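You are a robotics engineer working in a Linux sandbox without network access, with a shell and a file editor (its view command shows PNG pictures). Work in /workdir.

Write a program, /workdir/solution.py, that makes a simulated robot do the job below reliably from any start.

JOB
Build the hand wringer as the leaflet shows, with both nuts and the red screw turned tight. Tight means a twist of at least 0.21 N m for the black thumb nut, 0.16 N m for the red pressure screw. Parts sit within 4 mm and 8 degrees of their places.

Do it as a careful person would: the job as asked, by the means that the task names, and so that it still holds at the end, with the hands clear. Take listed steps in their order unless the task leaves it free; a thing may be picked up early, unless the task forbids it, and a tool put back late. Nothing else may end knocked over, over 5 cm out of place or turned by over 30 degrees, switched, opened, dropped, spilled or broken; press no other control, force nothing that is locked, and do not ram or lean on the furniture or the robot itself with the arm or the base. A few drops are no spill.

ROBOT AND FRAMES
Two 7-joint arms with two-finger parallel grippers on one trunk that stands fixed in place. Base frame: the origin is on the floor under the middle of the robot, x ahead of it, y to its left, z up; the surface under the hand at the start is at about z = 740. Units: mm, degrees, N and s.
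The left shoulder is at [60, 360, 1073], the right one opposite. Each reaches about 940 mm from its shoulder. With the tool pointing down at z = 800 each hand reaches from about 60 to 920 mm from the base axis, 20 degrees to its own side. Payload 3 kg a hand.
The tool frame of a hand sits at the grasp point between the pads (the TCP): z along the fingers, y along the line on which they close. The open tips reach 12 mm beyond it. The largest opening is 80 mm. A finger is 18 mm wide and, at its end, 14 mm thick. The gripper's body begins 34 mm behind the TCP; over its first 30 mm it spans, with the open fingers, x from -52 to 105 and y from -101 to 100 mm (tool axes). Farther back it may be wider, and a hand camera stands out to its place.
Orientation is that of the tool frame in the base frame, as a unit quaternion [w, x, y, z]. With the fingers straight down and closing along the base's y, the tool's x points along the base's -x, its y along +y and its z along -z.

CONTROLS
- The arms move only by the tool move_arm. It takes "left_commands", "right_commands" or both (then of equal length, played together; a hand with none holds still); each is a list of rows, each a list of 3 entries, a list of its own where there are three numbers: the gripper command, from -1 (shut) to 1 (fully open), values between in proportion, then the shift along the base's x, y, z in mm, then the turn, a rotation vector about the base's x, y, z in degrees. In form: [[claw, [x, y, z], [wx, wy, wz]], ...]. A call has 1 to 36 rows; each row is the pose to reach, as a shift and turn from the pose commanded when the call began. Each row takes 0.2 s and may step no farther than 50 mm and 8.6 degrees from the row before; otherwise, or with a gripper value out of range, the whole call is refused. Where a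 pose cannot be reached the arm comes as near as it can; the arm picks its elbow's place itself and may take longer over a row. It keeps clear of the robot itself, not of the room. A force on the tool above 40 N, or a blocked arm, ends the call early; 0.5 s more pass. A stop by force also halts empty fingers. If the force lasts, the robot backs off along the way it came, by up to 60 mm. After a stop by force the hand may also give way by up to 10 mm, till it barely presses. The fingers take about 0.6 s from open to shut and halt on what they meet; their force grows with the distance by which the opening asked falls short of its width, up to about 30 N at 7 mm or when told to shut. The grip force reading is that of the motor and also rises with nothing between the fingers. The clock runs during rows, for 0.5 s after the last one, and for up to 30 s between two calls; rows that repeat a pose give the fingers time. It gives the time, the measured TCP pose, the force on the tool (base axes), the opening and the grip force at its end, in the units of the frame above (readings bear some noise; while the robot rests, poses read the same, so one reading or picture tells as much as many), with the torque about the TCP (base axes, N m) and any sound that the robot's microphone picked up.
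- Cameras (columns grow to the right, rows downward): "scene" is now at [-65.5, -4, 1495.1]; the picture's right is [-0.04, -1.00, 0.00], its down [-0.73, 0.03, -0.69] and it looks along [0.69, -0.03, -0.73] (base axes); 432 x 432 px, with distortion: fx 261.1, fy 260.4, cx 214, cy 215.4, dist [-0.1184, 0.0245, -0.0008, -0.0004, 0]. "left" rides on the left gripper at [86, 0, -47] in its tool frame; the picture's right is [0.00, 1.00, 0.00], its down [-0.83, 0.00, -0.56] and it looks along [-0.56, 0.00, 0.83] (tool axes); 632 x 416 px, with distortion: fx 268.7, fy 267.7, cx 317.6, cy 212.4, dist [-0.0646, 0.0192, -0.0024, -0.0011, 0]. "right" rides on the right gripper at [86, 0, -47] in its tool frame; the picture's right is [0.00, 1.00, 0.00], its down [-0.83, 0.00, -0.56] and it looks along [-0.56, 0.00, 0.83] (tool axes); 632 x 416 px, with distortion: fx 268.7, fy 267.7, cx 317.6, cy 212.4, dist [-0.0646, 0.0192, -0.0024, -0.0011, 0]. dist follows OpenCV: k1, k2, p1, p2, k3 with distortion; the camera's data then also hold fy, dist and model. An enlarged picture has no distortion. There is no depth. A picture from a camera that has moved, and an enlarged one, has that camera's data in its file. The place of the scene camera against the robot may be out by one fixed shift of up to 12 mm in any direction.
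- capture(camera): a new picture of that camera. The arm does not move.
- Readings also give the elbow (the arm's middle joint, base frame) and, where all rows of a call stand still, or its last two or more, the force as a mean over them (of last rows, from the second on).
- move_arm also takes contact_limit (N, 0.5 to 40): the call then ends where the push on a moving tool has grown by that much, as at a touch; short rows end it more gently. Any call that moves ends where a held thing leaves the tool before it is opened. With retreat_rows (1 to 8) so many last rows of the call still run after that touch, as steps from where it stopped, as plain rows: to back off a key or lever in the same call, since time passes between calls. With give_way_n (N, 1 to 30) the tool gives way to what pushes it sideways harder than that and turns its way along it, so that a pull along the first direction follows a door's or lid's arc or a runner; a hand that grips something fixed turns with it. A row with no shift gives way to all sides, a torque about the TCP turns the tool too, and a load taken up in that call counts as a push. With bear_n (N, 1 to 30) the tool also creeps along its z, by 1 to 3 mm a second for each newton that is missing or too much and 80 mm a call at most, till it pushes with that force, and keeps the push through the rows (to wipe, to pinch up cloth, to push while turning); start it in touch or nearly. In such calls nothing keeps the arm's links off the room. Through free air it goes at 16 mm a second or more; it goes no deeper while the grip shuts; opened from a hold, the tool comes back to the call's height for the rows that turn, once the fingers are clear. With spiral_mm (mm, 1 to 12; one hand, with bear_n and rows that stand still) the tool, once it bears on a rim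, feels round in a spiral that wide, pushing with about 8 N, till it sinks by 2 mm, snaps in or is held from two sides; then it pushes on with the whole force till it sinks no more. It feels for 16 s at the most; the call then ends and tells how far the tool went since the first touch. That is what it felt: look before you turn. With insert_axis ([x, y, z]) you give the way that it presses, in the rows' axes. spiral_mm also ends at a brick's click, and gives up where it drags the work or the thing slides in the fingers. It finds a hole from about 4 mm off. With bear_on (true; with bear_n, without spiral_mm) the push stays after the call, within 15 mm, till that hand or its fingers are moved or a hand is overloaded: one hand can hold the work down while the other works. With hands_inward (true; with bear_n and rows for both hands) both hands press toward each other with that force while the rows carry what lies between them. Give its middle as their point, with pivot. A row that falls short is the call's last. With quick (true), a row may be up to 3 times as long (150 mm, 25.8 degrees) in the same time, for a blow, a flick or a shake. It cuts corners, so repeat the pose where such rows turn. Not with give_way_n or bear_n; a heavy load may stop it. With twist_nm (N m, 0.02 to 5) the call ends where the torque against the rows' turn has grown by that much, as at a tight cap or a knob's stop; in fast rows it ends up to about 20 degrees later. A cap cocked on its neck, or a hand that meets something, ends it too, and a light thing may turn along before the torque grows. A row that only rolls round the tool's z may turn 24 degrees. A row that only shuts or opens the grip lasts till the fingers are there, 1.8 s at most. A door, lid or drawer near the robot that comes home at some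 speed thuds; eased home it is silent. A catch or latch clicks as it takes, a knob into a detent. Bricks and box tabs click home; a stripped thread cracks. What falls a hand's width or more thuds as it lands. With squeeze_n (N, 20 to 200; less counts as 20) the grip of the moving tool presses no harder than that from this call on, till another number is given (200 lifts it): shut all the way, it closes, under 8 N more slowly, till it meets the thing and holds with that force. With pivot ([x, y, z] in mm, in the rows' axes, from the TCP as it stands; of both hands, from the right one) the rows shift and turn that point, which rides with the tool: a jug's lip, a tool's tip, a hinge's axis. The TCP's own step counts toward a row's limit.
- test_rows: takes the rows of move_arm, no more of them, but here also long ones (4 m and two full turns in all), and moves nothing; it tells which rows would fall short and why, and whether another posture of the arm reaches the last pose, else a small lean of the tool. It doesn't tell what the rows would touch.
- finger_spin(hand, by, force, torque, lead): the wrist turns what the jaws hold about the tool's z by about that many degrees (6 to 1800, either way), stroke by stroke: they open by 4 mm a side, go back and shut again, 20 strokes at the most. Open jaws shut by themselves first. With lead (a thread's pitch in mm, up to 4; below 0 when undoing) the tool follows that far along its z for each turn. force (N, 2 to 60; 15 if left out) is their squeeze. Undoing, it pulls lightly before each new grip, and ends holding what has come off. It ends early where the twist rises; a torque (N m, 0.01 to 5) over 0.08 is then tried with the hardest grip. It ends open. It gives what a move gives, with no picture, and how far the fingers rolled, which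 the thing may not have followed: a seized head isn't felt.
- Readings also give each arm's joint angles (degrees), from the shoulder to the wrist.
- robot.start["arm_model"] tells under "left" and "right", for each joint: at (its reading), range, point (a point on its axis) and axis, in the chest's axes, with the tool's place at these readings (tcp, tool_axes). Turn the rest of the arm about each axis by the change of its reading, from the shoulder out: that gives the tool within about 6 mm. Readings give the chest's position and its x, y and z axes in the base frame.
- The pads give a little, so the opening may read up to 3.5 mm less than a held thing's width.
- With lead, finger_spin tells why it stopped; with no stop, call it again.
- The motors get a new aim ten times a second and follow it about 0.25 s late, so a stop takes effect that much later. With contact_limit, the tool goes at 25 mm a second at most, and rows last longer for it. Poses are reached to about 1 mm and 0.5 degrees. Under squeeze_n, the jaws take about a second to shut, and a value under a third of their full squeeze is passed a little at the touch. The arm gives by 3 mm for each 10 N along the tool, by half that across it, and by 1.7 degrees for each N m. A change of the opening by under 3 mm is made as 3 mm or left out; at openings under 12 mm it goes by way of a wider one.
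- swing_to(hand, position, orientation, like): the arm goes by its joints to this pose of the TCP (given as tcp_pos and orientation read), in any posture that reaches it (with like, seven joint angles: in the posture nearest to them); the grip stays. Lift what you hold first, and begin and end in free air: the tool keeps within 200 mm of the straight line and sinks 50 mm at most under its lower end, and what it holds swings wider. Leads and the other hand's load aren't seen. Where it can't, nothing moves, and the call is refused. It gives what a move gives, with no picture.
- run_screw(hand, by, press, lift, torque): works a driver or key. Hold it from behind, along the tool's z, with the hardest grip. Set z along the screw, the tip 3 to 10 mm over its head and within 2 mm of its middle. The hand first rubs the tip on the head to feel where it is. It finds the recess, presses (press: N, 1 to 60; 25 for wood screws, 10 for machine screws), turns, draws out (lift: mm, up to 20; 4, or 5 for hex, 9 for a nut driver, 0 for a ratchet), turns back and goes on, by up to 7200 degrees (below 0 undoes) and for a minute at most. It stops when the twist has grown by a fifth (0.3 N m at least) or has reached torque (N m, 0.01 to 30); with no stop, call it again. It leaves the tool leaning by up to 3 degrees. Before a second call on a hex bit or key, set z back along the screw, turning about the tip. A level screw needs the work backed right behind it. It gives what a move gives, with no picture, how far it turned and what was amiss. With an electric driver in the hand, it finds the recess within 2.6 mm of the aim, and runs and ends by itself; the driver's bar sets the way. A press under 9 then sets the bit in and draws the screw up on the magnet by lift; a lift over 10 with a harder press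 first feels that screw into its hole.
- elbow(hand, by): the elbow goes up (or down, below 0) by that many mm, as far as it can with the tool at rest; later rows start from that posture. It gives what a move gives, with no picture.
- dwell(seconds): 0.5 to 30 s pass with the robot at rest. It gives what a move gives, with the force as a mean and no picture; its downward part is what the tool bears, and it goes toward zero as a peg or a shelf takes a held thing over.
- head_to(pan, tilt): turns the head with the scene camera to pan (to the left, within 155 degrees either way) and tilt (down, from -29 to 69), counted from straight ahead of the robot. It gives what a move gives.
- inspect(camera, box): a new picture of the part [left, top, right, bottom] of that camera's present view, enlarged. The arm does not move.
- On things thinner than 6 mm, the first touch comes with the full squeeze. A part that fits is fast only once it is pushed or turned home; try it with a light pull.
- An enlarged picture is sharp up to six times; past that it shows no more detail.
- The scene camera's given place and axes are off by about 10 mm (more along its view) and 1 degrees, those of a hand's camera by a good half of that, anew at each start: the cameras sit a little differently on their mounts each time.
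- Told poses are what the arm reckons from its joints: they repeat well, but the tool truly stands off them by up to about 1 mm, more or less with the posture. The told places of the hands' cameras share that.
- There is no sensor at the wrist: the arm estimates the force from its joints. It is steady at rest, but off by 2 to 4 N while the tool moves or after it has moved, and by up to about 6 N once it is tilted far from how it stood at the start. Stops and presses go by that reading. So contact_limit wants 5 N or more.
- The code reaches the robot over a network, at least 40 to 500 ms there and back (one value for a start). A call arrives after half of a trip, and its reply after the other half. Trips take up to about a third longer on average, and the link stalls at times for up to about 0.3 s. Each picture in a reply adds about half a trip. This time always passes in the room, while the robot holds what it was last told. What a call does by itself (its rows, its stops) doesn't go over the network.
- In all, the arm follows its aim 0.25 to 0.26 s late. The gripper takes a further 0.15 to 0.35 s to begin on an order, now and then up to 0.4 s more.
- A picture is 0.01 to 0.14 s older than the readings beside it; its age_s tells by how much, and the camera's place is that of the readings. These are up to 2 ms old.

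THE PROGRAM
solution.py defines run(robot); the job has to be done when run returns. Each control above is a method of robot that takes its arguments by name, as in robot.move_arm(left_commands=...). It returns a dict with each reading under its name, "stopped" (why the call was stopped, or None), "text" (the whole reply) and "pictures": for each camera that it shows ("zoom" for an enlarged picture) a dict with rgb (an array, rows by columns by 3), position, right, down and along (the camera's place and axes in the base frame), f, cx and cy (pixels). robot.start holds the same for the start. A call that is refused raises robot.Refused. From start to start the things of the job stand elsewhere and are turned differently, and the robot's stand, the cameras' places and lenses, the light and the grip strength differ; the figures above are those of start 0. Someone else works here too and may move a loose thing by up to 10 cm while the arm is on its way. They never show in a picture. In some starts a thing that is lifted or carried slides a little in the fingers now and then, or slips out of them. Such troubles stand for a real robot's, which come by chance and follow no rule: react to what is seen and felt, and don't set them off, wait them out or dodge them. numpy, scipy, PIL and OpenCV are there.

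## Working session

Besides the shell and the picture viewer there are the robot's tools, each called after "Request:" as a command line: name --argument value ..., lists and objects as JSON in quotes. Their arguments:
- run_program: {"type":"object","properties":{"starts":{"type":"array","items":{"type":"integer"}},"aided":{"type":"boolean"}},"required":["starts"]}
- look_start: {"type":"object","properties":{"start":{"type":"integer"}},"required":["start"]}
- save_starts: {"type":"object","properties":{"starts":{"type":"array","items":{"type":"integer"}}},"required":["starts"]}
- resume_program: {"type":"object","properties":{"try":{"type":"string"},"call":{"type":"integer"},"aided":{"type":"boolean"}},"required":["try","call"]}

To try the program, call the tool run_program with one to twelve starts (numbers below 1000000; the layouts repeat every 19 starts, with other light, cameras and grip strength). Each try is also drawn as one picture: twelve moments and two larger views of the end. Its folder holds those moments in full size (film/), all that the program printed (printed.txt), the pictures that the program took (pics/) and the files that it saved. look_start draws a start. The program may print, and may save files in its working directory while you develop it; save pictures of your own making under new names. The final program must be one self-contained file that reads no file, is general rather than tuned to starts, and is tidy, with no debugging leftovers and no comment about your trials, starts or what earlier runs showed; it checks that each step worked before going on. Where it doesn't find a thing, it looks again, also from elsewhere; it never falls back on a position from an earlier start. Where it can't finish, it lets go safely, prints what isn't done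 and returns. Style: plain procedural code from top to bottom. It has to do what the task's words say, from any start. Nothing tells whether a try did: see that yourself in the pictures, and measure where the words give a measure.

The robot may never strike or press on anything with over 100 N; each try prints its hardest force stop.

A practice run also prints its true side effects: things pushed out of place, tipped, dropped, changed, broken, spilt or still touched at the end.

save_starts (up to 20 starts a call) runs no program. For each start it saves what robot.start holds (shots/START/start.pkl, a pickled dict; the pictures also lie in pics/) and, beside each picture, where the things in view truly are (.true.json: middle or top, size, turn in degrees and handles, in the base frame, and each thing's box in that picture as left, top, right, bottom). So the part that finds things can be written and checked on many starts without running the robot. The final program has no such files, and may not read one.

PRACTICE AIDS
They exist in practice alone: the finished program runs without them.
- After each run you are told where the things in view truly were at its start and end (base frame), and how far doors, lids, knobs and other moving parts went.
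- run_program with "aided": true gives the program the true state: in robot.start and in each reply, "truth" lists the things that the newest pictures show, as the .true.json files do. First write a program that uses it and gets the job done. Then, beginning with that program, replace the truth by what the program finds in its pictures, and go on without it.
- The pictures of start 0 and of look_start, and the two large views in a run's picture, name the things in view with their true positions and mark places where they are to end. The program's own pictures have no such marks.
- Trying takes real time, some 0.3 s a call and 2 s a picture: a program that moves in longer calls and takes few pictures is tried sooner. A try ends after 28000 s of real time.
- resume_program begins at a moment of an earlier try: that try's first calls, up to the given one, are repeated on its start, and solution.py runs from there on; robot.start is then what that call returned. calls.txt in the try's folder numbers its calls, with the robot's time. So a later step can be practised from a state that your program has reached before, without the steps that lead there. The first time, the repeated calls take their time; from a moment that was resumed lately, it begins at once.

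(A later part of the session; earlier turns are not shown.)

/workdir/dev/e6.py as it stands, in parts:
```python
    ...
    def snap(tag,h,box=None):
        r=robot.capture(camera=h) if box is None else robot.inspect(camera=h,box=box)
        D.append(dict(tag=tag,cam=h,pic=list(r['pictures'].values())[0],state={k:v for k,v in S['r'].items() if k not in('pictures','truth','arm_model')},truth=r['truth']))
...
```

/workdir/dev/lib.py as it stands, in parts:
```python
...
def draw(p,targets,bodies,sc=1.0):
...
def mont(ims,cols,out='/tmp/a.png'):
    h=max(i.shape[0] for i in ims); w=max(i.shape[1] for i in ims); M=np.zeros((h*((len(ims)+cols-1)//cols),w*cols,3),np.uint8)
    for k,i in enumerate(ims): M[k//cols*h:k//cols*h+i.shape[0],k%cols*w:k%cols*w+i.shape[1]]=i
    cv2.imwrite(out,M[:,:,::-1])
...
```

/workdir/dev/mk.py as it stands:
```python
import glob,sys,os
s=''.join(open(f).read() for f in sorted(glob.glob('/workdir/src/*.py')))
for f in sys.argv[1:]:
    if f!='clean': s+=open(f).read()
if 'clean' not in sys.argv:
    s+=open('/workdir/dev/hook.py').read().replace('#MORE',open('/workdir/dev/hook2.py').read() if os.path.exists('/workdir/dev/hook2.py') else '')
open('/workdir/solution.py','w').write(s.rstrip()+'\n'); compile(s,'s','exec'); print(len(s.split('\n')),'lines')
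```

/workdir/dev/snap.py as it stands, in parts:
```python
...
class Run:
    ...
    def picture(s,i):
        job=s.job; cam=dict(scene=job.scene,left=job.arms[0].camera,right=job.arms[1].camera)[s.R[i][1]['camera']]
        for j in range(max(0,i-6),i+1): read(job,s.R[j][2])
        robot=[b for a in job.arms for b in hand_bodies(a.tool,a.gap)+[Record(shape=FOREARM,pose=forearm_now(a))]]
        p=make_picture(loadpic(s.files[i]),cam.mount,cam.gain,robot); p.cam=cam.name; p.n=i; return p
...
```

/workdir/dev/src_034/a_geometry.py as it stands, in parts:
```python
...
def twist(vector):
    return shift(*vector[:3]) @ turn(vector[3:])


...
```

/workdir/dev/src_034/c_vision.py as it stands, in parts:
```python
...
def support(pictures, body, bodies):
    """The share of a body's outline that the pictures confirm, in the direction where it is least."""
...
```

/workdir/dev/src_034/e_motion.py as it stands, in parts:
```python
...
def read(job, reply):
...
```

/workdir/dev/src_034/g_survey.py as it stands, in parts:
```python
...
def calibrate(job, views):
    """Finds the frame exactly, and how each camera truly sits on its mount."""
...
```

```bash
cd /workdir; cat dev/hook.py; cat dev/hook2.py; ls runs/034_start409/film
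```

```text
# ---- development hooks (not part of the final program)
import pickle as _pk, time as _time, traceback as _tb, io as _io
np.set_printoptions(precision=2,suppress=True,linewidth=200)
_J={}
def log(*a):
    with open(_J.get('logfile','log.txt'),'a') as f: print('%6.1f #%d'%(_J.get('t',0),_J.get('n',0)),*a,file=f)
def vec(T): return None if T is None else np.r_[T[:3,3],turn_vector(T)].round(2)
class _Rec:
    def __init__(s,r):
        s.r=r; s.start=r.start; s.Refused=r.Refused; s.f=None
        if not _J.get('replay'): s.f=_J['rec']=_io.BytesIO(); s.dump('start',{},r.start)
    def dump(s,n,k,r):
        if s.f is None: return
        r=dict(r); r['pictures']={c:dict(p,rgb=cv2.imencode('.png',p['rgb'],[cv2.IMWRITE_PNG_COMPRESSION,1])[1] if n=='start' else None) for c,p in r.get('pictures',{}).items()}
        _pk.dump((n,k,r),s.f); s.f.flush()
    def __getattr__(s,n):
        def f(**k):
            if _J.get('t',0)>3600: raise RuntimeError('time cap')
            r=getattr(s.r,n)(**k); s.dump(n,k,r); _J['n']=_J.get('n',0)+1; _J['t']=r.get('time_s',_J.get('t',0))
            if 'truth' in r: _J['truth']=r['truth']
            if n in('elbow','swing_to'): log('   ',n,k['hand'],r[k['hand']+'_joint angles'],r['stopped'] or '')
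            if n in('move_arm','finger_spin'):
                h=k.get('hand') or ('left' if 'left_commands' in k else 'right')
                if r['stopped'] or n=='finger_spin' or norm(r[h+'_contact_force'])>9: log('   ',n,h,r[h+'_tcp_pos'],'F',r[h+'_contact_force'],'o',r[h+'_opening'],r.get('fingers rolled',''),(r['stopped'] or '')[:150])
            return r
        return f
def _wrap(name,after):
    if name not in globals(): return
    g=globals()[name]
    def f(*a,**k):
        t=_time.process_time(); r=g(*a,**k); _J['dt']=round(_time.process_time()-t,1); after(r,*a,**k); return r
    globals()[name]=f
def rel(T): return None if T is None else vec(inverse(_J['job'].frame.pose)@T).round(1)
_wrap('set_up',lambda r,*a:_J.update(job=r))
_wrap('find_frame',lambda r,job:log('frame',vec(job.frame.pose),job.scene.gain,_J['dt']))
_wrap('calibrate',lambda r,job,v:log('calibrated',vec(job.frame.pose),*[(vec(a.camera.mount),a.camera.gain) for a in job.arms],_J['dt']))
_wrap('calibrate_scene',lambda r,job:log('scene',vec(job.scene.mount),_J['dt']))
_wrap('travel',lambda r,job,arm,goal,*a,**k:r or log('TRAVEL FAILED',arm.name,vec(goal),vec(arm.tool)))
#MORE
_run=run
def run(robot):
    try: _run(_Rec(robot))
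    except EOFError: raise
    except Exception: log(_tb.format_exc()); print(_tb.format_exc()[-600:])
    log('end cpu',_time.process_time())
    _save()
    if 'rec' in _J:
        with open('rec.pkl','wb') as f: f.write(_J['rec'].getvalue())
_wrap('support',lambda r,*a:_J.update(sup=round(float(r),2)))
_wrap('find_leaflet',lambda r,job,arm:log('leaflet',r,rel(job.leaflet.pose)))
_wrap('take_stock',lambda r,job,p:log('stock',_J['dt'],[(p.name[:9],None if p.pose is None else rel(p.pose)[:3].round().tolist()) for p in job.parts if p.seat is None]))
_wrap('look_closely',lambda r,job,part:log('look',part.name,r,rel(part.pose),_J['sup'],_J['dt']))
_wrap('plan',lambda r,job,part,*a:log('plan',part.name,*((None,) if r is None else (r.arm.name,round(r.cost,1),'w',r.grip.width,r.grip.opening,'pick',rel(part.pose@r.same@r.grip.pose@DOWN),'put',rel(r.goal@r.grip.pose@DOWN))),_J['dt']))
_wrap('grasp',lambda r,job,part,m:log('grasp',r,m.arm.gap,rel(part.pose),_J['sup']))
_wrap('measure',lambda r,job,arm,h:log('  measure',r,rel(arm.held.pose),'tool in part',vec(inverse(arm.hold)@DOWN).round(1),_J['sup'],_J['dt']))
_wrap('insert',lambda r,job,arm,*a:log('insert',r,arm.gap))
_wrap('put_down',lambda r,*a:log('put down'))
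_wrap('twist_borne',lambda r,job,arm,*a:log('  borne',round(r,2),arm.moment[2],arm.joints[6],arm.tool[2,3]))
_wrap('recognise',lambda r,*a:_J.update(sup=round(float(r[0]),2)))
_wrap('tighten',lambda r,*a:log('tighten',r))
_wrap('install',lambda r,job,part,seat:log('DONE',part.name,np.round(misfit(part,job.frame.pose@seat),1)))
_wrap('survey_frame',lambda r,*a:log('survey frame'))
_wrap('hang_crank',lambda r,job,*a:job.parts[1].seat is not None and log('  crank',rel(job.parts[1].pose)[4],'frame',vec(job.frame.pose)[[0,1,5]]))
def _snap(tag,part=None,arm=None):
    job=_J['job']
    _J.setdefault('snaps',[]).append(dict(tag=tag,n=_J.get('n',0),part=next((k for k,b in enumerate(job.bodies) if b is part),None),arm=arm and arm.name,poses=[b.pose for b in job.bodies],seats=[p.seat for p in job.parts],leaf=job.leaflet.shape.high[1],
        arms=[{k:v for k,v in vars(a).items() if k not in('camera','held','balked')}|dict(held=next((k for k,b in enumerate(job.bodies) if b is a.held),None),balked=list(a.balked)) for a in job.arms],
        cams=[(c.mount,c.gain,c.place) for c in (job.scene,job.arms[0].camera,job.arms[1].camera)]))
def _before(name,fn):
    if name not in globals(): return
    g=globals()[name]
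    def f(*a,**k): fn(*a,**k); return g(*a,**k)
    globals()[name]=f
_before('measure',lambda job,arm,*a:_snap('measure',arm.held,arm))
_before('look_closely',lambda job,part,*a:_snap('look',part))
_before('grasp',lambda job,part,m:_snap('grasp',part,m.arm))
_before('plan_seating',lambda job,part,*a:_snap('plan',part))
_before('look_on_board',lambda job,part,*a:_snap('everywhere',part))
_before('look_on_frame',lambda job,part,*a:_snap('onframe',part))
_before('look_on_table',lambda job,part,*a:_snap('ontable',part))
_wrap('look_on_frame',lambda r,job,part:log('on frame',r))
_wrap('look_on_table',lambda r,job,part:log('on table',r))
def _save():
    with open(_J.get('dir','.')+'/snaps.pkl','wb') as f: _pk.dump(_J.get('snaps',[]),f)
_wrap('lift',lambda r,job,arm:r or log('LIFT FAILED'))
00_0s.png
01_21s.png
02_67s.png
03_118s.png
04_176s.png
05_225s.png
06_344s.png
07_486s.png
08_689s.png
09_873s.png
10_1160s.png
11_1244s.png
```

```bash
cd /workdir; python3 dev/mk.py; sed -i "s/>3600: raise/>250: raise/" solution.py; grep -n "time cap" solution.py
```

```text
1770 lines
1702:            if _J.get('t',0)>250: raise RuntimeError('time cap')
```

Request:
run_program --starts '[407,409,408]'

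```text
start 407: the program ran to its end; ended at 258 s after 111 calls; force stops 0; side effects: none; picture: runs/035_start407/film.png
truly, at the start (base frame, mm): drip gutter middle [425.0, -335.0, 761.0], turned 0.0 degrees; crank roller middle [344.0, 78.0, 765.0], turned -90.0 degrees; plain roller middle [425.0, 326.0, 770.0], turned 0.0 degrees; bearing block middle [614.0, 530.0, 764.0], turned 88.0 degrees; red spring middle [600.0, 380.0, 761.0], turned -90.0 degrees; apron board middle [420.0, 415.0, 759.0], turned 0.0 degrees; bearing block middle [600.0, 440.0, 764.0], turned -90.0 degrees; red spring middle [600.0, 325.0, 761.0], turned -90.0 degrees; apron board middle [420.0, 497.0, 759.0], turned 0.0 degrees; black pressure beam middle [425.0, -160.0, 761.0], turned 0.0 degrees; green top bar middle [425.0, -242.0, 766.0], turned 0.0 degrees; black thumb nut middle [600.0, -180.0, 756.0], turned -90.0 degrees; black thumb nut middle [600.0, -240.0, 756.0], turned -90.0 degrees; red pressure screw middle [587.0, -388.0, 769.0], turned -65.0 degrees; wringer leaflet middle [783.0, -207.0, 873.0], turned -80.0 degrees; screw holder middle [595.0, -330.0, 769.0], turned -90.0 degrees
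truly, at the end (base frame, mm): drip gutter middle [515.0, 100.0, 772.0], turned 90.0 degrees; crank roller middle [344.0, 78.0, 765.0], turned -90.0 degrees; plain roller middle [425.0, 326.0, 770.0], turned 0.0 degrees; bearing block middle [614.0, 530.0, 764.0], turned 88.0 degrees; red spring middle [600.0, 380.0, 761.0], turned -90.0 degrees; apron board middle [420.0, 415.0, 759.0], turned 0.0 degrees; bearing block middle [600.0, 440.0, 764.0], turned -90.0 degrees; red spring middle [600.0, 325.0, 761.0], turned -90.0 degrees; apron board middle [420.0, 497.0, 759.0], turned 0.0 degrees; black pressure beam middle [425.0, -160.0, 761.0], turned 0.0 degrees; green top bar middle [425.0, -242.0, 766.0], turned 0.0 degrees; black thumb nut middle [600.0, -180.0, 756.0], turned -90.0 degrees; black thumb nut middle [600.0, -240.0, 756.0], turned -90.0 degrees; red pressure screw middle [587.0, -388.0, 769.0], turned -65.0 degrees; screw holder middle [595.0, -330.0, 769.0], turned -90.0 degrees
^^^^^^^
  File "solution.py", line 1715, in f
    t=_time.process_time(); r=g(*a,**k); _J['dt']=round(_time.process_time()-t,1); after(r,*a,**k); return r
                              ~^^^^^^^^
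  File "solution.py", line 791, in travel
    order(job, 'elbow', hand=arm.name, by=200)
    ~~~~~^^^^^^^^^^^^^^^^^^^^^^^^^^^^^^^^^^^^^
  File "solution.py", line 719, in order
    reply = getattr(job.robot, control)(**arguments)
  File "solution.py", line 1702, in f
    if _J.get('t',0)>250: raise RuntimeError('time cap')
                          ^^^^^^^^^^^^^^^^^^^^^^^^^^^^^^
RuntimeError: time cap

start 409: the program ran to its end; ended at 251 s after 113 calls; force stops 0; side effects: wringer driver is still touched; picture: runs/035_start409/film.png
truly, at the start (base frame, mm): drip gutter middle [475.0, -485.0, 761.0], turned 0.0 degrees; crank roller middle [394.0, -72.0, 765.0], turned -90.0 degrees; plain roller middle [475.0, 176.0, 770.0], turned 0.0 degrees; bearing block middle [653.0, 375.0, 764.0], turned -77.0 degrees; red spring middle [650.0, 230.0, 761.0], turned -90.0 degrees; apron board middle [470.0, 265.0, 759.0], turned 0.0 degrees; bearing block middle [650.0, 290.0, 764.0], turned -90.0 degrees; red spring middle [650.0, 175.0, 761.0], turned -90.0 degrees; apron board middle [470.0, 347.0, 759.0], turned 0.0 degrees; black pressure beam middle [422.0, -307.0, 761.0], turned 174.0 degrees; green top bar middle [475.0, -392.0, 766.0], turned 0.0 degrees; black thumb nut middle [657.0, -392.0, 756.0], turned -34.0 degrees; black thumb nut middle [655.0, -283.0, 756.0], turned 93.0 degrees; red pressure screw middle [645.0, -480.0, 784.0], turned -90.0 degrees; wringer frame middle [565.0, -50.0, 860.0], turned -90.0 degrees; blue work board middle [500.0, -70.0, 747.0], turned -90.0 degrees
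truly, at the end (base frame, mm): drip gutter middle [565.0, -50.0, 772.0], turned 90.0 degrees; crank roller middle [544.0, -87.0, 884.0], turned -90.0 degrees; plain roller middle [475.0, 176.0, 770.0], turned 0.0 degrees; bearing block middle [653.0, 375.0, 764.0], turned -77.0 degrees; red spring middle [650.0, 230.0, 761.0], turned -90.0 degrees; apron board middle [470.0, 265.0, 759.0], turned 0.0 degrees; bearing block middle [650.0, 290.0, 764.0], turned -90.0 degrees; red spring middle [650.0, 175.0, 761.0], turned -90.0 degrees; apron board middle [470.0, 347.0, 759.0], turned 0.0 degrees; black pressure beam middle [422.0, -307.0, 761.0], turned 174.0 degrees; green top bar middle [475.0, -392.0, 766.0], turned 0.0 degrees; black thumb nut middle [657.0, -392.0, 756.0], turned -34.0 degrees; black thumb nut middle [655.0, -283.0, 756.0], turned 93.0 degrees; red pressure screw middle [645.0, -480.0, 784.0], turned -90.0 degrees; wringer frame middle [565.0, -50.0, 860.0], turned -90.0 degrees; blue work board middle [500.0, -70.0, 747.0], turned -90.0 degrees
, arm.camera, region, 12), photograph(job, job.scene, region, 25)]
                            ~~~~~~~~~~^^^^^^^^^^^^^^^^^^^^^^^^^^^^^
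  File "solution.py", line 817, in photograph
    data = order(job, 'inspect', camera=camera.name, box=window)['pictures']['zoom']
           ~~~~~^^^^^^^^^^^^^^^^^^^^^^^^^^^^^^^^^^^^^^^^^^^^^^^^
  File "solution.py", line 719, in order
    reply = getattr(job.robot, control)(**arguments)
  File "solution.py", line 1702, in f
    if _J.get('t',0)>250: raise RuntimeError('time cap')
                          ^^^^^^^^^^^^^^^^^^^^^^^^^^^^^^
RuntimeError: time cap

start 408: the program ran to its end; ended at 272 s after 115 calls; force stops 0; side effects: none; picture: runs/035_start408/film.png
truly, at the start (base frame, mm): drip gutter middle [475.0, -385.0, 761.0], turned 0.0 degrees; crank roller middle [394.0, 28.0, 765.0], turned -90.0 degrees; plain roller middle [475.0, 276.0, 770.0], turned 0.0 degrees; bearing block middle [650.0, 450.0, 764.0], turned -90.0 degrees; red spring middle [623.0, 536.0, 750.0], turned -4.0 degrees; apron board middle [470.0, 365.0, 759.0], turned 0.0 degrees; bearing block middle [650.0, 390.0, 764.0], turned -90.0 degrees; red spring middle [650.0, 275.0, 761.0], turned -90.0 degrees; apron board middle [470.0, 447.0, 759.0], turned 0.0 degrees; black pressure beam middle [475.0, -210.0, 761.0], turned 0.0 degrees; green top bar middle [475.0, -292.0, 766.0], turned 0.0 degrees; black thumb nut middle [659.0, -156.0, 756.0], turned 89.0 degrees; black thumb nut middle [650.0, -290.0, 756.0], turned -90.0 degrees; red pressure screw middle [645.0, -380.0, 784.0], turned -90.0 degrees; screw holder middle [645.0, -380.0, 769.0], turned -90.0 degrees; wringer leaflet middle [855.0, -288.0, 873.0], turned -92.0 degrees
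truly, at the end (base frame, mm): drip gutter middle [564.0, 50.0, 772.0], turned 91.0 degrees; crank roller middle [393.0, 30.0, 768.0], turned -91.0 degrees; plain roller middle [475.0, 276.0, 770.0], turned 0.0 degrees; bearing block middle [650.0, 450.0, 764.0], turned -90.0 degrees; red spring middle [623.0, 536.0, 750.0], turned -4.0 degrees; apron board middle [470.0, 365.0, 759.0], turned 0.0 degrees; bearing block middle [650.0, 390.0, 764.0], turned -90.0 degrees; red spring middle [650.0, 275.0, 761.0], turned -90.0 degrees; apron board middle [470.0, 447.0, 759.0], turned 0.0 degrees; black pressure beam middle [475.0, -210.0, 761.0], turned 0.0 degrees; green top bar middle [475.0, -292.0, 766.0], turned 0.0 degrees; black thumb nut middle [659.0, -156.0, 756.0], turned 89.0 degrees; black thumb nut middle [650.0, -290.0, 756.0], turned -90.0 degrees; red pressure screw middle [645.0, -380.0, 784.0], turned -90.0 degrees; wringer frame middle [565.0, 50.0, 860.0], turned -90.0 degrees; blue work board middle [500.0, 30.0, 747.0], turned -90.0 degrees
~~~~~~~^^^^^^^^^^^^^^^^^^^^^
  File "solution.py", line 1180, in add_view
    picture = photograph(job, arm.camera, corners(body), 25)
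  File "solution.py", line 817, in photograph
    data = order(job, 'inspect', camera=camera.name, box=window)['pictures']['zoom']
           ~~~~~^^^^^^^^^^^^^^^^^^^^^^^^^^^^^^^^^^^^^^^^^^^^^^^^
  File "solution.py", line 719, in order
    reply = getattr(job.robot, control)(**arguments)
  File "solution.py", line 1702, in f
    if _J.get('t',0)>250: raise RuntimeError('time cap')
                          ^^^^^^^^^^^^^^^^^^^^^^^^^^^^^^
RuntimeError: time cap
```

```bash
cd /workdir; cp dev/solution_034.py solution.py; grep -a "stock\|calibrated" runs/035_start407/log.txt | cut -c1-900; for s in 408 409; do echo; dev/F 035_start$s | tail -22; done
```

```text
  68.1 #38 calibrated [515.02 100.43 749.66   0.14  -0.07   0.14] (array([  3.33,  -6.87, -12.5 ,  -0.17,  -0.09,   0.21]), array([0.99, 1.  , 1.09])) (array([ 3.87, -1.39, -6.57, -0.46, -0.7 , -0.14]), array([0.96, 1.  , 1.13])) 1.1
  75.6 #43 stock 184.8 [('drip gutt', [-90.0, -433.0, 1.0]), ('crank rol', None), ('apron boa', None), ('apron boa', None), ('plain rol', None), ('bearing b', None), ('bearing b', None), ('red sprin', None), ('red sprin', None), ('pressure ', [-90.0, -258.0, 5.0]), ('top bar', [-90.0, -340.0, 6.0]), ('thumb nut', [85.0, -279.0, -0.0]), ('thumb nut', [85.0, -339.0, -0.0]), ('pressure ', [74.0, -519.0, 18.0]), ('screw hol', [80.0, -429.0, -1.0])]
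 223.1 #110 stock 135.0 [('crank rol', None), ('apron boa', None), ('apron boa', None), ('plain rol', None), ('bearing b', None), ('bearing b', None), ('red sprin', None), ('red sprin', None), ('pressure ', [-90.0, -261.0, 6.0]), ('top bar', [-90.0, -342.0, 6.0]), ('thumb nut', [85.0, -281.0, 0.0]), ('thumb nut', [85.0, -341.0, 0.0]), ('pressure ', [73.0, -521.0, 20.0]), ('screw hol', [79.0, -431.0, 1.0])]

 File "solution.py", line 1746, in f
 def f(*a,**k): fn(*a,**k); return g(*a,**k)
 ~^^^^^^^^
 File "solution.py", line 1715, in f
 t=_time.process_time(); r=g(*a,**k); _J['dt']=round(_time.process_time()-t,1); after(r,*a,**k); return r
 ~^^^^^^^^
 File "solution.py", line 1191, in look_closely
 add_view(job, part, pictures)
 ~~~~~~~~^^^^^^^^^^^^^^^^^^^^^
 File "solution.py", line 1180, in add_view
 picture = photograph(job, arm.camera, corners(body), 25)
 File "solution.py", line 817, in photograph
 data = order(job, 'inspect', camera=camera.name, box=window)['pictures']['zoom']
 ~~~~~^^^^^^^^^^^^^^^^^^^^^^^^^^^^^^^^^^^^^^^^^^^^^^^^
 File "solution.py", line 719, in order
 reply = getattr(job.robot, control)(**arguments)
 File "solution.py", line 1702, in f
 if _J.get('t',0)>250: raise RuntimeError('time cap')
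 ^^^^^^^^^^^^^^^^^^^^^^^^^^^^^^
RuntimeError: time cap

 272.1 #115 end cpu 163.995868578

 if not (holding(arm) and measure(job, arm, host)):
 ~~~~~~~^^^^^^^^^^^^^^^^
 File "solution.py", line 1746, in f
 def f(*a,**k): fn(*a,**k); return g(*a,**k)
 ~^^^^^^^^
 File "solution.py", line 1715, in f
 t=_time.process_time(); r=g(*a,**k); _J['dt']=round(_time.process_time()-t,1); after(r,*a,**k); return r
 ~^^^^^^^^
 File "solution.py", line 1437, in measure
 near, far = pictures = [photograph(job, arm.camera, region, 12), photograph(job, job.scene, region, 25)]
 ~~~~~~~~~~^^^^^^^^^^^^^^^^^^^^^^^^^^^^^
 File "solution.py", line 817, in photograph
 data = order(job, 'inspect', camera=camera.name, box=window)['pictures']['zoom']
 ~~~~~^^^^^^^^^^^^^^^^^^^^^^^^^^^^^^^^^^^^^^^^^^^^^^^^
 File "solution.py", line 719, in order
 reply = getattr(job.robot, control)(**arguments)
 File "solution.py", line 1702, in f
 if _J.get('t',0)>250: raise RuntimeError('time cap')
 ^^^^^^^^^^^^^^^^^^^^^^^^^^^^^^
RuntimeError: time cap

 250.5 #113 end cpu 142.504099976
```

```bash
cd /workdir; export OMP_NUM_THREADS=1; for s in 408 409; do grep -a -A22 "DONE drip" runs/035_start$s/log.txt | cut -c1-220; echo; done; grep -ah calibrated runs/03[12]*/log.txt | sed 's/array//g; s/  */ /g' | cut -c1-200; cat > dev/c1.py <<'EOF'
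exec(open('/workdir/dev/snap.py').read())
def calib_case(name):
    r=Run(name); job=r.job
    idx=sorted(r.files)
    l=[x for x in open(r.d+'/log.txt',errors='ignore') if ' frame [' in x][0]
    v=np.array(l.split('[')[1].split(']')[0].split(),float)
    job.frame.pose=job.board.pose=twist(v)
    n=int([x for x in open(r.d+'/log.txt',errors='ignore') if ' calibrated' in x][0].split('#')[1].split()[0])
    pics=[r.picture(i) for i in idx if i<=n]
    return r,job,[[p for p in pics if p.cam==c] for c in ('left','right')]
if sys.argv[0].endswith('c1.py'):
    r,job,views=calib_case(sys.argv[1]); print(vec(job.frame.pose))
    calibrate(job,views)
    print(vec(job.frame.pose),[vec(a.camera.mount) for a in job.arms])
    for v in views: print([round(support([p],job.frame,[job.frame,job.board]),2) for p in v],[round(support([p],job.board,[job.frame,job.board]),2) for p in v])
    mont([draw(p,[job.frame,job.board],[job.frame,job.board]) for p in views[0]],2)
EOF
python3 dev/c1.py 035_start407
```

```text
 183.2 #81 DONE drip gutter [0.7 0.8]
 193.9 #86     elbow right [29.7, -16.9, 18.6, 161.2, 17.4, 25.5, -27.1] 
 193.9 #87 look crank roller True [-149.4   15.3   21.3   -0.1   78.1   -0.1] 0.82 1.3
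 193.9 #87 plan crank roller left 3.1 w 42 56 pick [-149.8   15.3   24.2    4.5   -4.8  -89.9] put [ -0.2   0.   80.8   3.1  -3.1 -90. ] 0.3
 199.3 #89     elbow right [-11.3, -35.2, -7.2, 147.5, -4.2, 67.7, -75.7] 
 204.2 #91     elbow left [15.3, 14.3, 21.3, 146.8, -29.0, 17.1, -26.8] 
 211.0 #94 grasp True 41.7 [-149.6   17.    21.3   -0.2   78.1   -0. ] 0.92
 212.9 #95     move_arm left [410.7, 67.0, 805.7] F [1.0, -0.2, -0.9] o 0.0  stopped in row 7 (left hand): the held thing left the tool; the commanded pose is now the measured one
 214.2 #96     move_arm left [411.3, 67.2, 802.8] F [1.0, 0.1, 0.2] o 0.0  stopped in row 3 (left hand): the force on the tool changed by as much as was asked; the commanded pose now lies on the row's line, as far along 
 214.2 #96 LIFT FAILED
 222.8 #101     elbow left [-12.1, -33.8, 9.8, 153.9, 5.5, 65.8, -6.7] 
 240.5 #109     elbow right [-4.1, -33.6, 11.7, 153.4, 7.6, 66.0, 1.8] 
 249.1 #114 stock 18.0 [('crank rol', [-150.0, 16.0, 21.0]), ('apron boa', [-96.0, 315.0, 7.0]), ('apron boa', [-96.0, 397.0, 7.0]), ('plain rol', [-90.0, 226.0, 21.0]), ('bearing b', [85.0, 340.0, 1.0]), ('bearing b', [
 272.1 #115 Traceback (most recent call last):
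  File "solution.py", line 1763, in run
    try: _run(_Rec(robot))
         ~~~~^^^^^^^^^^^^^
  File "solution.py", line 1670, in run
    install(job, min(spare, key=lambda part: np.inf if part.pose is None else -abs(part.pose[2, 2])), seat)
    ~~~~~~~^^^^^^^^^^^^^^^^^^^^^^^^^^^^^^^^^^^^^^^^^^^^^^^^^^^^^^^^^^^^^^^^^^^^^^^^^^^^^^^^^^^^^^^^^^^^^^^^
  File "solution.py", line 1715, in f
    t=_time.process_time(); r=g(*a,**k); _J['dt']=round(_time.process_time()-t,1); after(r,*a,**k); return r
                              ~^^^^^^^^

 192.7 #83 DONE drip gutter [0.9 1. ]
 198.0 #86     elbow right [71.8, -17.8, -29.4, 151.1, -7.9, 50.3, 29.7] 
 205.1 #89     elbow right [69.3, -9.8, -46.7, 147.7, 5.1, 40.3, -100.9] 
 205.1 #90 look crank roller True [-149.9   16.    21.7    0.    77.8    0. ] 0.83 1.3
 205.1 #90 plan crank roller left 3.1 w 42 56 pick [-150.2   16.    24.7    4.9   -4.8  -89.9] put [ -0.2   0.   80.8   3.1  -3.1 -90. ] 0.3
 211.5 #92     elbow right [-4.9, -36.0, -13.0, 147.7, -7.9, 67.7, -72.6] 
 217.2 #94     elbow left [25.2, 22.1, 21.3, 133.3, -30.6, 24.4, -17.5] 
 224.5 #97 grasp True 41.6 [-150.6   16.7   21.7    0.    77.8    0. ] 0.83
 233.7 #100     elbow left [17.0, 22.1, 25.3, 102.9, -14.8, 54.9, -41.1] 
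 233.7 #102   measure True [  0.7  -1.9 242.8   0.2  80.8   0.8] tool in part [ -5.1   1.4   0.3  65.2 -65.6 -72.2] 0.67 0.5
 237.6 #105   measure True [  0.3   0.1 212.7   0.1  80.7  -0.2] tool in part [ -5.1   1.6   0.3  65.2 -65.6 -72.1] 0.68 0.4
 245.6 #109   measure True [ -0.2   0.4 137.5  -0.2  80.8   0.3] tool in part [ -4.9   1.2   0.1  65.3 -65.5 -72.1] 0.85 0.4
 248.1 #112   measure True [  0.2   0.3 138.4  -0.   80.7  -0.3] tool in part [ -4.5   1.1   0.2  65.1 -65.6 -72.2] 0.87 0.3
 250.5 #113 Traceback (most recent call last):
  File "solution.py", line 1763, in run
    try: _run(_Rec(robot))
         ~~~~^^^^^^^^^^^^^
  File "solution.py", line 1670, in run
    install(job, min(spare, key=lambda part: np.inf if part.pose is None else -abs(part.pose[2, 2])), seat)
    ~~~~~~~^^^^^^^^^^^^^^^^^^^^^^^^^^^^^^^^^^^^^^^^^^^^^^^^^^^^^^^^^^^^^^^^^^^^^^^^^^^^^^^^^^^^^^^^^^^^^^^^
  File "solution.py", line 1715, in f
    t=_time.process_time(); r=g(*a,**k); _J['dt']=round(_time.process_time()-t,1); after(r,*a,**k); return r
                              ~^^^^^^^^

 66.8 #37 calibrated [514.59 100.76 747.81 0.08 0.05 0.08] (([-3.7 , -1.45, 3.74, -0.05, -0.09, -0.31]), ([1.03, 1. , 1.08])) (([ 7.31, 6.35, -6. , -0.06, 0.54, -0.03]), ([0.97, 1. , 1.14])) 1.0
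 62.2 #35 calibrated [564.52 49.13 747.77 -0.15 0.1 -0.06] (([ 0.68, 4.21, -3.94, -0.46, -0.09, 0.06]), ([0.92, 1. , 1.13])) (([-3.68, 2.18, -0.43, -0.47, 0.09, -0.56]), ([0.97, 1. , 1.09])) 1.3
 62.5 #36 calibrated [564.66 -49. 748.73 0.05 0.06 -0.01] (([-4.01, -0.3 , 0.59, 0.63, -0.05, -0.54]), ([0.97, 1. , 1.11])) (([-4.5 , -0.04, 1.06, -0.33, -0.15, 0.39]), ([0.99, 1. , 1.09])) 1.4
 66.1 #34 calibrated [565.75 50.09 748.69 0.01 -0.1 -0.06] (([ 2.54, -0.04, 3.91, -0.14, -0.59, 0.69]), ([1.01, 1. , 1.09])) (([ -2. , -4.95, -10.02, -0.35, 0.7 , 0.2 ]), ([0.98, 1. , 1.1 ])) 1.4
 80.8 #37 calibrated [514.51 -50.55 748.43 -0.1 0.07 -0. ] (([ 0.26, -3.3 , 3.16, 0.16, 0.57, -0.27]), ([0.93, 1. , 1.12])) (([ 0.65, 6. , 2.94, -0.66, 0.05, -0.48]), ([0.94, 1. , 1.11])) 1.5
 63.9 #35 calibrated [515.27 -49.46 748.44 -0.03 -0.01 0.02] (([ 6.48, -4.41, 13.17, -0.38, 0.35, 0.1 ]), ([0.97, 1. , 1.14])) (([-0.5 , -0.78, -1.99, -0.44, 0.11, 0.49]), ([0.93, 1. , 1.16])) 1.4
 69.0 #32 calibrated [615.25 0.15 747.87 -0. 0.02 -0.01] (([-3.27, -4.17, -2.55, 0.2 , -0.77, 0.1 ]), ([1. , 1. , 1.09])) (([ 0.96, -2.13, 5.46, 0.01, 0.12, 0.18]), ([0.96, 1. , 1.11])) 0.9
 65.5 #38 calibrated [515.34 0.75 749.69 0.05 -0.04 0.11] (([-1.43, -2.98, -2.1 , 0.29, -0.15, 0.1 ]), ([0.98, 1. , 1.16])) (([-2.26, -3.27, 1.68, -0.15, 0.21, -0.51]), ([0.96, 1. , 1.16])) 0.9
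 79.0 #38 calibrated [515.26 0.22 747.96 0.03 0.01 -0.01] (([-4.44, 0.1 , 5.18, -0.22, -0.54, 0.5 ]), ([0.98, 1. , 1.14])) (([ 5.31, -0.51, -10.38, 0.07, 0.04, -0.31]), ([1. , 1. , 1.1])) 1.5
 66.6 #32 calibrated [665.49 50.28 747.86 0.05 -0. 0.03] (([ 2.41, -2.16, 9.12, -0.3 , 0.24, 0.05]), ([1.02, 1. , 1.07])) (([ 4.86, 0.22, 6.2 , -0.12, -0.41, -0.18]), ([1. , 1. , 1.07])) 1.2
 60.8 #35 calibrated [566. 49.44 748.69 0. -0.08 0.04] (([ 0.27, 0.54, 1.07, -0.34, 0.29, -0.08]), ([1.02, 1. , 1.07])) (([ 7.41, -10.79, 9.32, 0.13, -0.53, 0.1 ]), ([0.97, 1. , 1.09])) 1.4
 62.1 #36 calibrated [515.92 0.3 748.49 0.06 -0.09 -0.05] (([-1.09, 1.04, 1.71, -0.12, -0.23, 0.08]), ([0.99, 1. , 1.12])) (([ -1.74, -2.25, -11.2 , 0.07, 0.28, -0.83]), ([1. , 1. , 1.11])) 1.4
 70.4 #36 calibrated [515.12 0.57 747.35 0.02 0.01 0.07] (([ 1.2 , 3.59, 12.55, -0.2 , -0.03, 0.44]), ([1.01, 1. , 1.09])) (([ 0.55, -0.14, 0.93, 0.1 , -0.3 , -0.5 ]), ([0.98, 1. , 1.09])) 1.2
 68.9 #37 calibrated [515.38 -49.72 747.78 0.04 0. -0.1 ] (([ 2.72, -7.82, 6.81, -0.04, 0.41, -0.01]), ([0.97, 1. , 1.15])) (([ 0.71, -3.04, -11.39, -0.41, 0.49, -0.8 ]), ([0.94, 1. , 1.18])) 1.3
 65.8 #32 calibrated [614.05 0.46 748.56 0.05 0.14 0.01] (([-1.81, -2.91, 10.25, -0.6 , 0.43, 0.22]), ([1.02, 1. , 1.05])) (([ 5.22, 2.48, -4.8 , -0.43, -0.57, 0.34]), ([0.96, 1. , 1.07])) 1.3
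 64.1 #36 calibrated [564.65 -50.06 748.21 0. 0.03 0.04] (([-1.51, -0.63, 0.98, 0.61, 0.49, -0.36]), ([0.97, 1. , 1.1 ])) (([ 7.62, -1.53, 4.72, 0.23, 0.49, -0.49]), ([0.97, 1. , 1.07])) 1.2
 65.5 #35 calibrated [514.82 -0. 748.08 0.03 0.06 -0.08] (([ -0.47, -1.06, -11.28, 0.18, -0.06, -0.69]), ([1.04, 1. , 1.03])) (([ 3.59, -2.05, 9.26, -0.28, 0.54, 0. ]), ([0.99, 1. , 1.04])) 1.1
 57.6 #31 calibrated [615.84 0.06 748.66 -0.1 -0.05 -0.01] (([ 2.32, -5.45, -2.64, -0.27, 0.49, 0.33]), ([0.85, 1. , 1.17])) (([ -1.2 , 7.74, -12.39, 0.23, 0.21, -0.06]), ([0.97, 1. , 1.09])) 1.3
 76.8 #35 calibrated [564.23 49.68 748.28 -0.01 0.11 -0.03] (([-7.42, 1.88, 7.74, 0.27, 0.07, 0.41]), ([0.98, 1. , 1.08])) (([ 1.4 , -2.05, -5.47, 0.29, 0.37, -0.49]), ([0.96, 1. , 1.11])) 1.3
 68.1 #36 calibrated [514.77 100.84 748.79 0.09 0.04 0.05] (([ 2. , -1.93, 9.6 , -0.05, -0.25, -0.58]), ([0.99, 1. , 1.1 ])) (([-0.77, -1.7 , -6.36, 0.29, 1.16, -0.34]), ([1.01, 1. , 1.08])) 1.2
 60.8 #36 calibrated [564.05 50.66 747.43 0.08 0.12 0.04] (([-1.69, -1.16, -2.47, -0.03, 0.63, 0.13]), ([0.95, 1. , 1.12])) (([-1.28, 1.08, -0.81, -0.42, -0.06, 0.52]), ([0.98, 1. , 1.11])) 1.3
 67.3 #34 calibrated [565.13 -49.54 748.21 0.04 -0.04 0.04] (([-3.91, -1.66, 11.97, -0.43, -0.12, -0.06]), ([1. , 1. , 1.08])) (([ 1.7 , 3.79, -1.78, 0.2 , 0.33, -0.21]), ([1.01, 1. , 1.08])) 1.3
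 75.7 #36 calibrated [564.99 50.32 748.12 -0. 0. 0.05] (([-3.95, -2.64, -1.05, 0. , -0.15, 0.28]), ([0.97, 1. , 1.12])) (([ 1.06, -0.41, -1.81, -0.27, 0.03, 0.14]), ([0.97, 1. , 1.08])) 1.3
 68.8 #36 calibrated [514.46 -49.89 748.02 -0. 0.12 -0.04] (([ 1.73, 2.47, -6.71, 0.09, -0.75, 0.18]), ([0.93, 1. , 1.21])) (([-1.88, -1.05, -1.55, -0.44, -0.1 , -0.27]), ([0.94, 1. , 1.15])) 1.2
[476.29  88.31 749.     0.     0.    -0.19]
[514.72 100.06 749.99   0.13  -0.06   0.17] [array([  3.98,  -5.15, -11.76,  -0.14,  -0.18,   0.05]), array([ 3.83, -1.35, -6.99, -0.45, -0.68, -0.16])]
[np.float64(0.04), np.float64(0.25), np.float64(0.07), np.float64(0.05), np.float64(0.13), np.float64(0.09)] [np.float64(0.03), np.float64(0.03), np.float64(0.02), np.float64(0.01), np.float64(0.15), np.float64(0.02)]
[np.float64(0.8), np.float64(0.83), np.float64(0.83), np.float64(0.82), np.float64(0.79), np.float64(0.85)] [np.float64(0.51), np.float64(0.52), np.float64(0.55), np.float64(0.42), np.float64(0.35), np.float64(0.1)]
```

View /tmp/a.png

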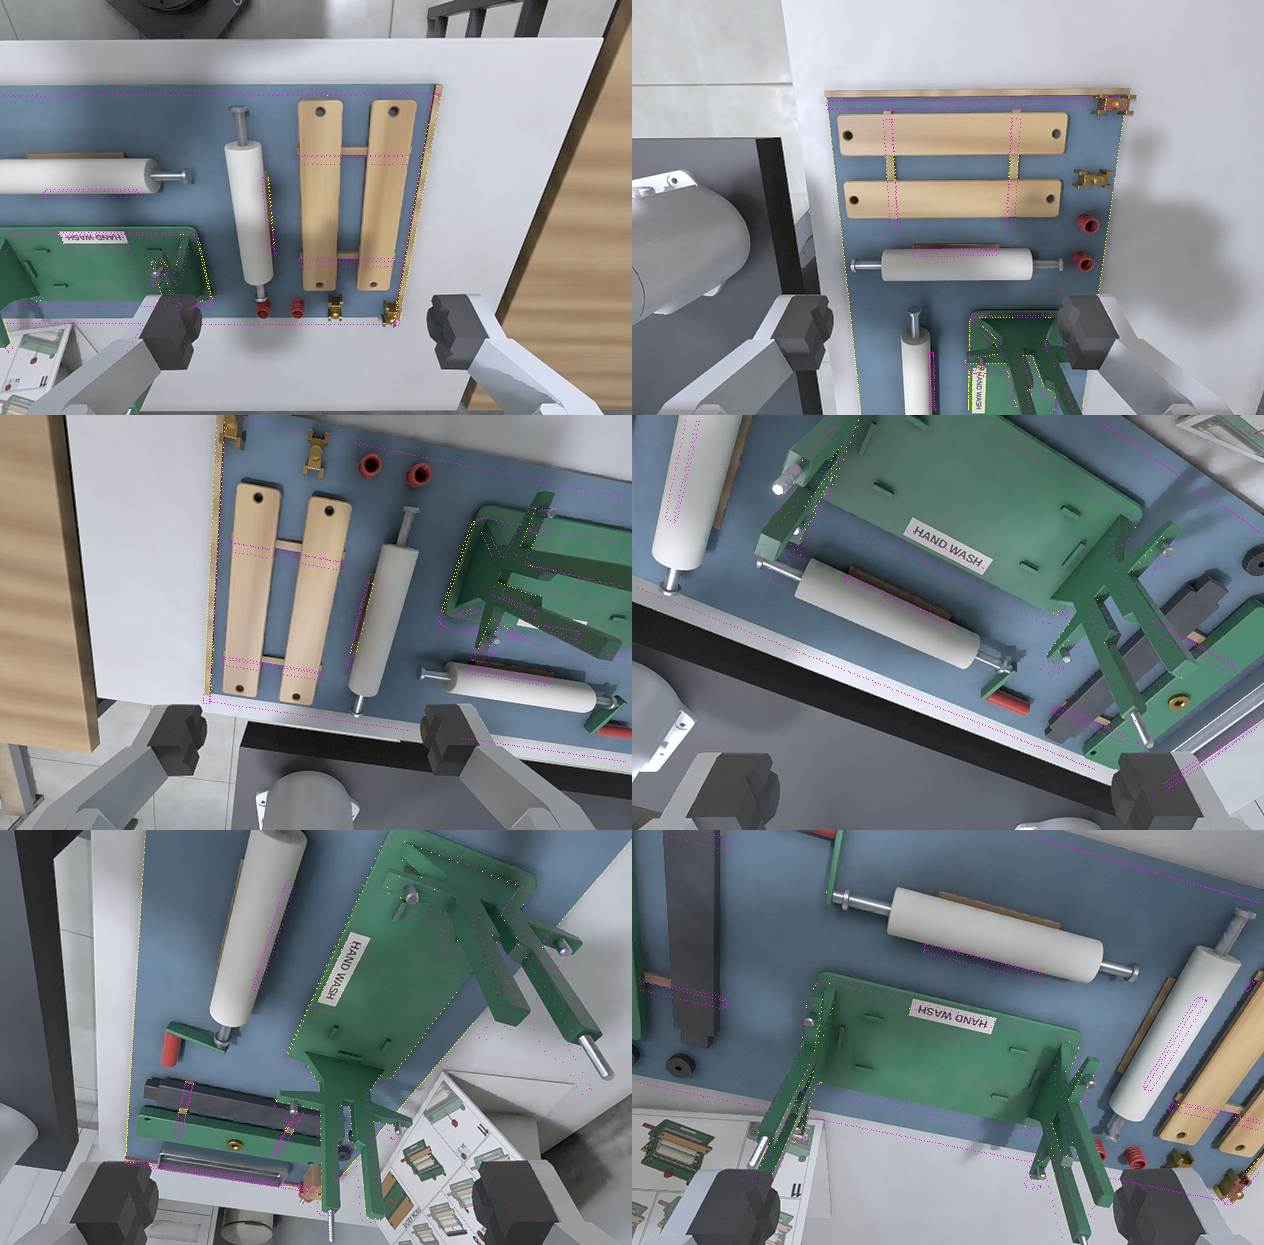

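```bash
cd /workdir; cat > solution.py <<'EOF'
def run(robot):
    s=robot.start
    print(s['stopped'], s['left_tcp_pos'], s['left_opening'], s['left_contact_force'])
    print([l for l in s['text'].split('\n') if 'sound' in l.lower() or 'heard' in l.lower()])
    r=robot.capture(camera='left'); r=robot.capture(camera='scene')
    robot.dwell(seconds=4)
    r=robot.capture(camera='left')
EOF
```

```text
(no output)
```

Request:
resume_program --try "034_start409" --call 91

```text
start 409: the program ran to its end; ended at 230 s after 4 calls; force stops 1, the hardest at 40 N; side effects: wringer driver is still touched; picture: runs/036_start409/film.png
truly, at the start (base frame, mm): drip gutter middle [475.0, -485.0, 761.0], turned 0.0 degrees; crank roller middle [394.0, -72.0, 765.0], turned -90.0 degrees; plain roller middle [475.0, 176.0, 770.0], turned 0.0 degrees; bearing block middle [653.0, 375.0, 764.0], turned -77.0 degrees; red spring middle [650.0, 230.0, 761.0], turned -90.0 degrees; apron board middle [470.0, 265.0, 759.0], turned 0.0 degrees; bearing block middle [650.0, 290.0, 764.0], turned -90.0 degrees; red spring middle [650.0, 175.0, 761.0], turned -90.0 degrees; apron board middle [470.0, 347.0, 759.0], turned 0.0 degrees; black pressure beam middle [422.0, -307.0, 761.0], turned 174.0 degrees; green top bar middle [475.0, -392.0, 766.0], turned 0.0 degrees; black thumb nut middle [657.0, -392.0, 756.0], turned -34.0 degrees; black thumb nut middle [655.0, -283.0, 756.0], turned 93.0 degrees; red pressure screw middle [645.0, -480.0, 784.0], turned -90.0 degrees; wringer frame middle [565.0, -50.0, 860.0], turned -90.0 degrees; blue work board middle [500.0, -70.0, 747.0], turned -90.0 degrees
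truly, at the end (base frame, mm): drip gutter middle [565.0, -50.0, 772.0], turned 90.0 degrees; crank roller middle [395.0, -71.0, 767.0], turned -90.0 degrees; plain roller middle [475.0, 176.0, 770.0], turned 0.0 degrees; bearing block middle [653.0, 375.0, 764.0], turned -77.0 degrees; apron board middle [470.0, 265.0, 759.0], turned 0.0 degrees; bearing block middle [650.0, 290.0, 764.0], turned -90.0 degrees; red spring middle [650.0, 175.0, 761.0], turned -90.0 degrees; apron board middle [470.0, 347.0, 759.0], turned 0.0 degrees; black pressure beam middle [422.0, -307.0, 761.0], turned 174.0 degrees; green top bar middle [475.0, -392.0, 766.0], turned 0.0 degrees; black thumb nut middle [657.0, -392.0, 756.0], turned -34.0 degrees; black thumb nut middle [655.0, -283.0, 756.0], turned 93.0 degrees; red pressure screw middle [645.0, -480.0, 784.0], turned -90.0 degrees; blue work board middle [500.0, -70.0, 747.0], turned -90.0 degrees; wringer frame middle [565.0, -50.0, 860.0], turned -90.0 degrees; screw holder middle [645.0, -480.0, 769.0], turned -90.0 degrees
stopped in row 6 (left hand): the force on the tool passed its limit at 40 N (the readings are from after the stop); the commanded pose is now the measured one [412.4, -34.3, 802.9] 0.0 [-5.5, 5.1, 18.0]
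[]
```

```bash
cd /workdir; cp dev/solution_034.py solution.py; ls runs/036_start409/pics; python3 - <<'EOF'
import cv2,glob,os,numpy as np
fs=sorted(glob.glob('runs/036_start409/pics/*left.png'))+['runs/034_start409/pics/104_zoom.png','runs/034_start409/pics/110_zoom.png','runs/034_start409/pics/118_zoom.png','runs/034_start409/film/05_225s.png']
print(fs)
ims=[cv2.resize(cv2.imread(f),(480,316)) for f in fs[-6:]]
cv2.imwrite('/tmp/m.png',np.vstack([np.hstack(ims[:3]),np.hstack(ims[3:])]))
EOF
grep -a -B2 -A3 "passed its limit" runs/03[12]*/log.txt runs/029*/log.txt | cut -c1-230
```

```text
115_left.json
115_left.png
116_scene.json
116_scene.png
118_left.json
118_left.png
['runs/036_start409/pics/115_left.png', 'runs/036_start409/pics/118_left.png', 'runs/034_start409/pics/104_zoom.png', 'runs/034_start409/pics/110_zoom.png', 'runs/034_start409/pics/118_zoom.png', 'runs/034_start409/film/05_225s.png']
runs/031_start317/log.txt- 372.4 #149 plan crank roller left 3.5 w 42 56 pick [-299.2   42.1   14.5   -4.     6.2 -101.8] put [  0.2   0.   80.8  -3.1   3.1 -90. ] 0.3
runs/031_start317/log.txt- 381.8 #151     elbow right [-3.6, -36.1, -14.0, 147.6, -8.8, 68.0, -71.9] 
runs/031_start317/log.txt: 392.0 #155     move_arm left [216.7, -7.3, 763.3] F [-1.7, 1.5, 0.4] o 41.6  stopped in row 1 (left hand): the force on the tool passed its limit at 40 N (the readings are from after the stop); the comma
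runs/031_start317/log.txt- 392.0 #155 grasp True 41.6 [-298.8   42.4   11.5   -7.3  -77.4  -10.4] 0.4
runs/031_start317/log.txt- 401.1 #160   measure True [  2.   -0.2 243.4   0.3 -78.2  -0. ] tool in part [  4.6   0.5   3.  -64.   63.1 -72.6] 0.26 1.4
runs/031_start317/log.txt- 405.0 #163   measure True [  0.   -0.7 213.5   0.2 -77.7  -0.1] tool in part [  3.6   0.6   3.4 -63.6  62.8 -72.7] 0.56 1.6
--
runs/032_start328/log.txt- 294.4 #130     elbow right [4.8, -37.7, -21.2, 147.3, -13.5, 69.1, -67.0] 
runs/032_start328/log.txt- 299.8 #132     elbow left [20.5, 13.8, 25.8, 144.8, -14.6, 23.3, -30.7] 
runs/032_start328/log.txt: 307.1 #136     move_arm left [364.6, 14.1, 772.0] F [0.5, 0.5, 1.3] o 41.4  stopped in row 1 (left hand): the force on the tool passed its limit at 40 N (the readings are from after the stop); the comman
runs/032_start328/log.txt- 307.1 #136 grasp True 41.4 [-149.9   13.2   20.9   -0.    84.    -0.1] 0.89
runs/032_start328/log.txt- 314.6 #140   measure True [  0.6   1.1 241.1  -0.7  80.8  -0.1] tool in part [ -6.6  -1.2  -0.   66.  -65.1 -71.5] 0.35 0.5
runs/032_start328/log.txt- 317.9 #143   measure True [ -1.2   1.1 214.2  -0.1  80.8  -0.2] tool in part [ -5.4  -1.9   1.2  65.9 -65.1 -71.7] 0.2 0.3
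--
runs/029_start300/log.txt-2061.0 #1007     elbow left [-10.9, 65.5, -9.6, 59.2, 10.9, 30.5, -1.0] 
runs/029_start300/log.txt-2065.6 #1010     elbow left [-33.5, 56.9, 13.3, 67.6, 12.7, 39.3, -56.6] 
runs/029_start300/log.txt:2070.6 #1012     move_arm left [870.7, 532.9, 871.0] F [0.1, -0.7, 0.0] o 79.4  stopped in row 16 (left hand): the force on the tool passed its limit at 43 N (the readings are from after the stop); the co
runs/029_start300/log.txt-2077.0 #1014     swing_to left [4.4, -14.6, -0.7, 118.6, -0.4, 76.0, 3.9] 
runs/029_start300/log.txt:2080.1 #1015     move_arm left [867.3, 522.3, 874.3] F [-2.7, -2.4, 1.1] o 79.4  stopped in row 13 (left hand): the force on the tool passed its limit at 343 N (the readings are from after the stop); the 
runs/029_start300/log.txt-2080.1 #1015 TRAVEL FAILED left [872.73 524.71 870.28 -78.35 135.7   17.94] [867.3  522.3  874.3  -77.29 137.61  18.43]
runs/029_start300/log.txt-2080.1 #1015 look thumb nut False [424.2 633.1   2.4 138.5  15.8 -97.6] 0.21 2.6
runs/029_start300/log.txt-2080.1 #1015 on table False
--
runs/029_start304/log.txt- 446.5 #213 look plain roller True [-89.5 225.   21.3   0.1   0.   89.9] 0.87 1.2
runs/029_start304/log.txt- 446.5 #213 plan plain roller left 5.1 w 42 56 pick [-119.5  224.6   24.3    0.1  -15.7  179.2] put [  0.5 -30.  122.8  -7.8   7.8 -89.8] 0.3
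runs/029_start304/log.txt: 460.5 #218     move_arm left [395.8, 225.2, 772.8] F [1.0, -1.4, 1.9] o 41.6  stopped in row 1 (left hand): the force on the tool passed its limit at 40 N (the readings are from after the stop); the comm
runs/029_start304/log.txt- 460.5 #218 grasp True 41.6 [-88.4 225.4  21.3   0.1   0.   90. ] 0.97
runs/029_start304/log.txt- 470.7 #223   measure True [   3.8   -1.1  244.3    0.3    0.7 -179.9] tool in part [ 3.4 29.3  3.6 -7.6 -8.2 89.7] 0.53 1.6
runs/029_start304/log.txt- 475.8 #226   measure True [ -2.2   0.3 210.   -0.2   0.6 179.9] tool in part [ 1.  29.2  6.1 -7.9 -7.8 90. ] 0.51 1.7
```

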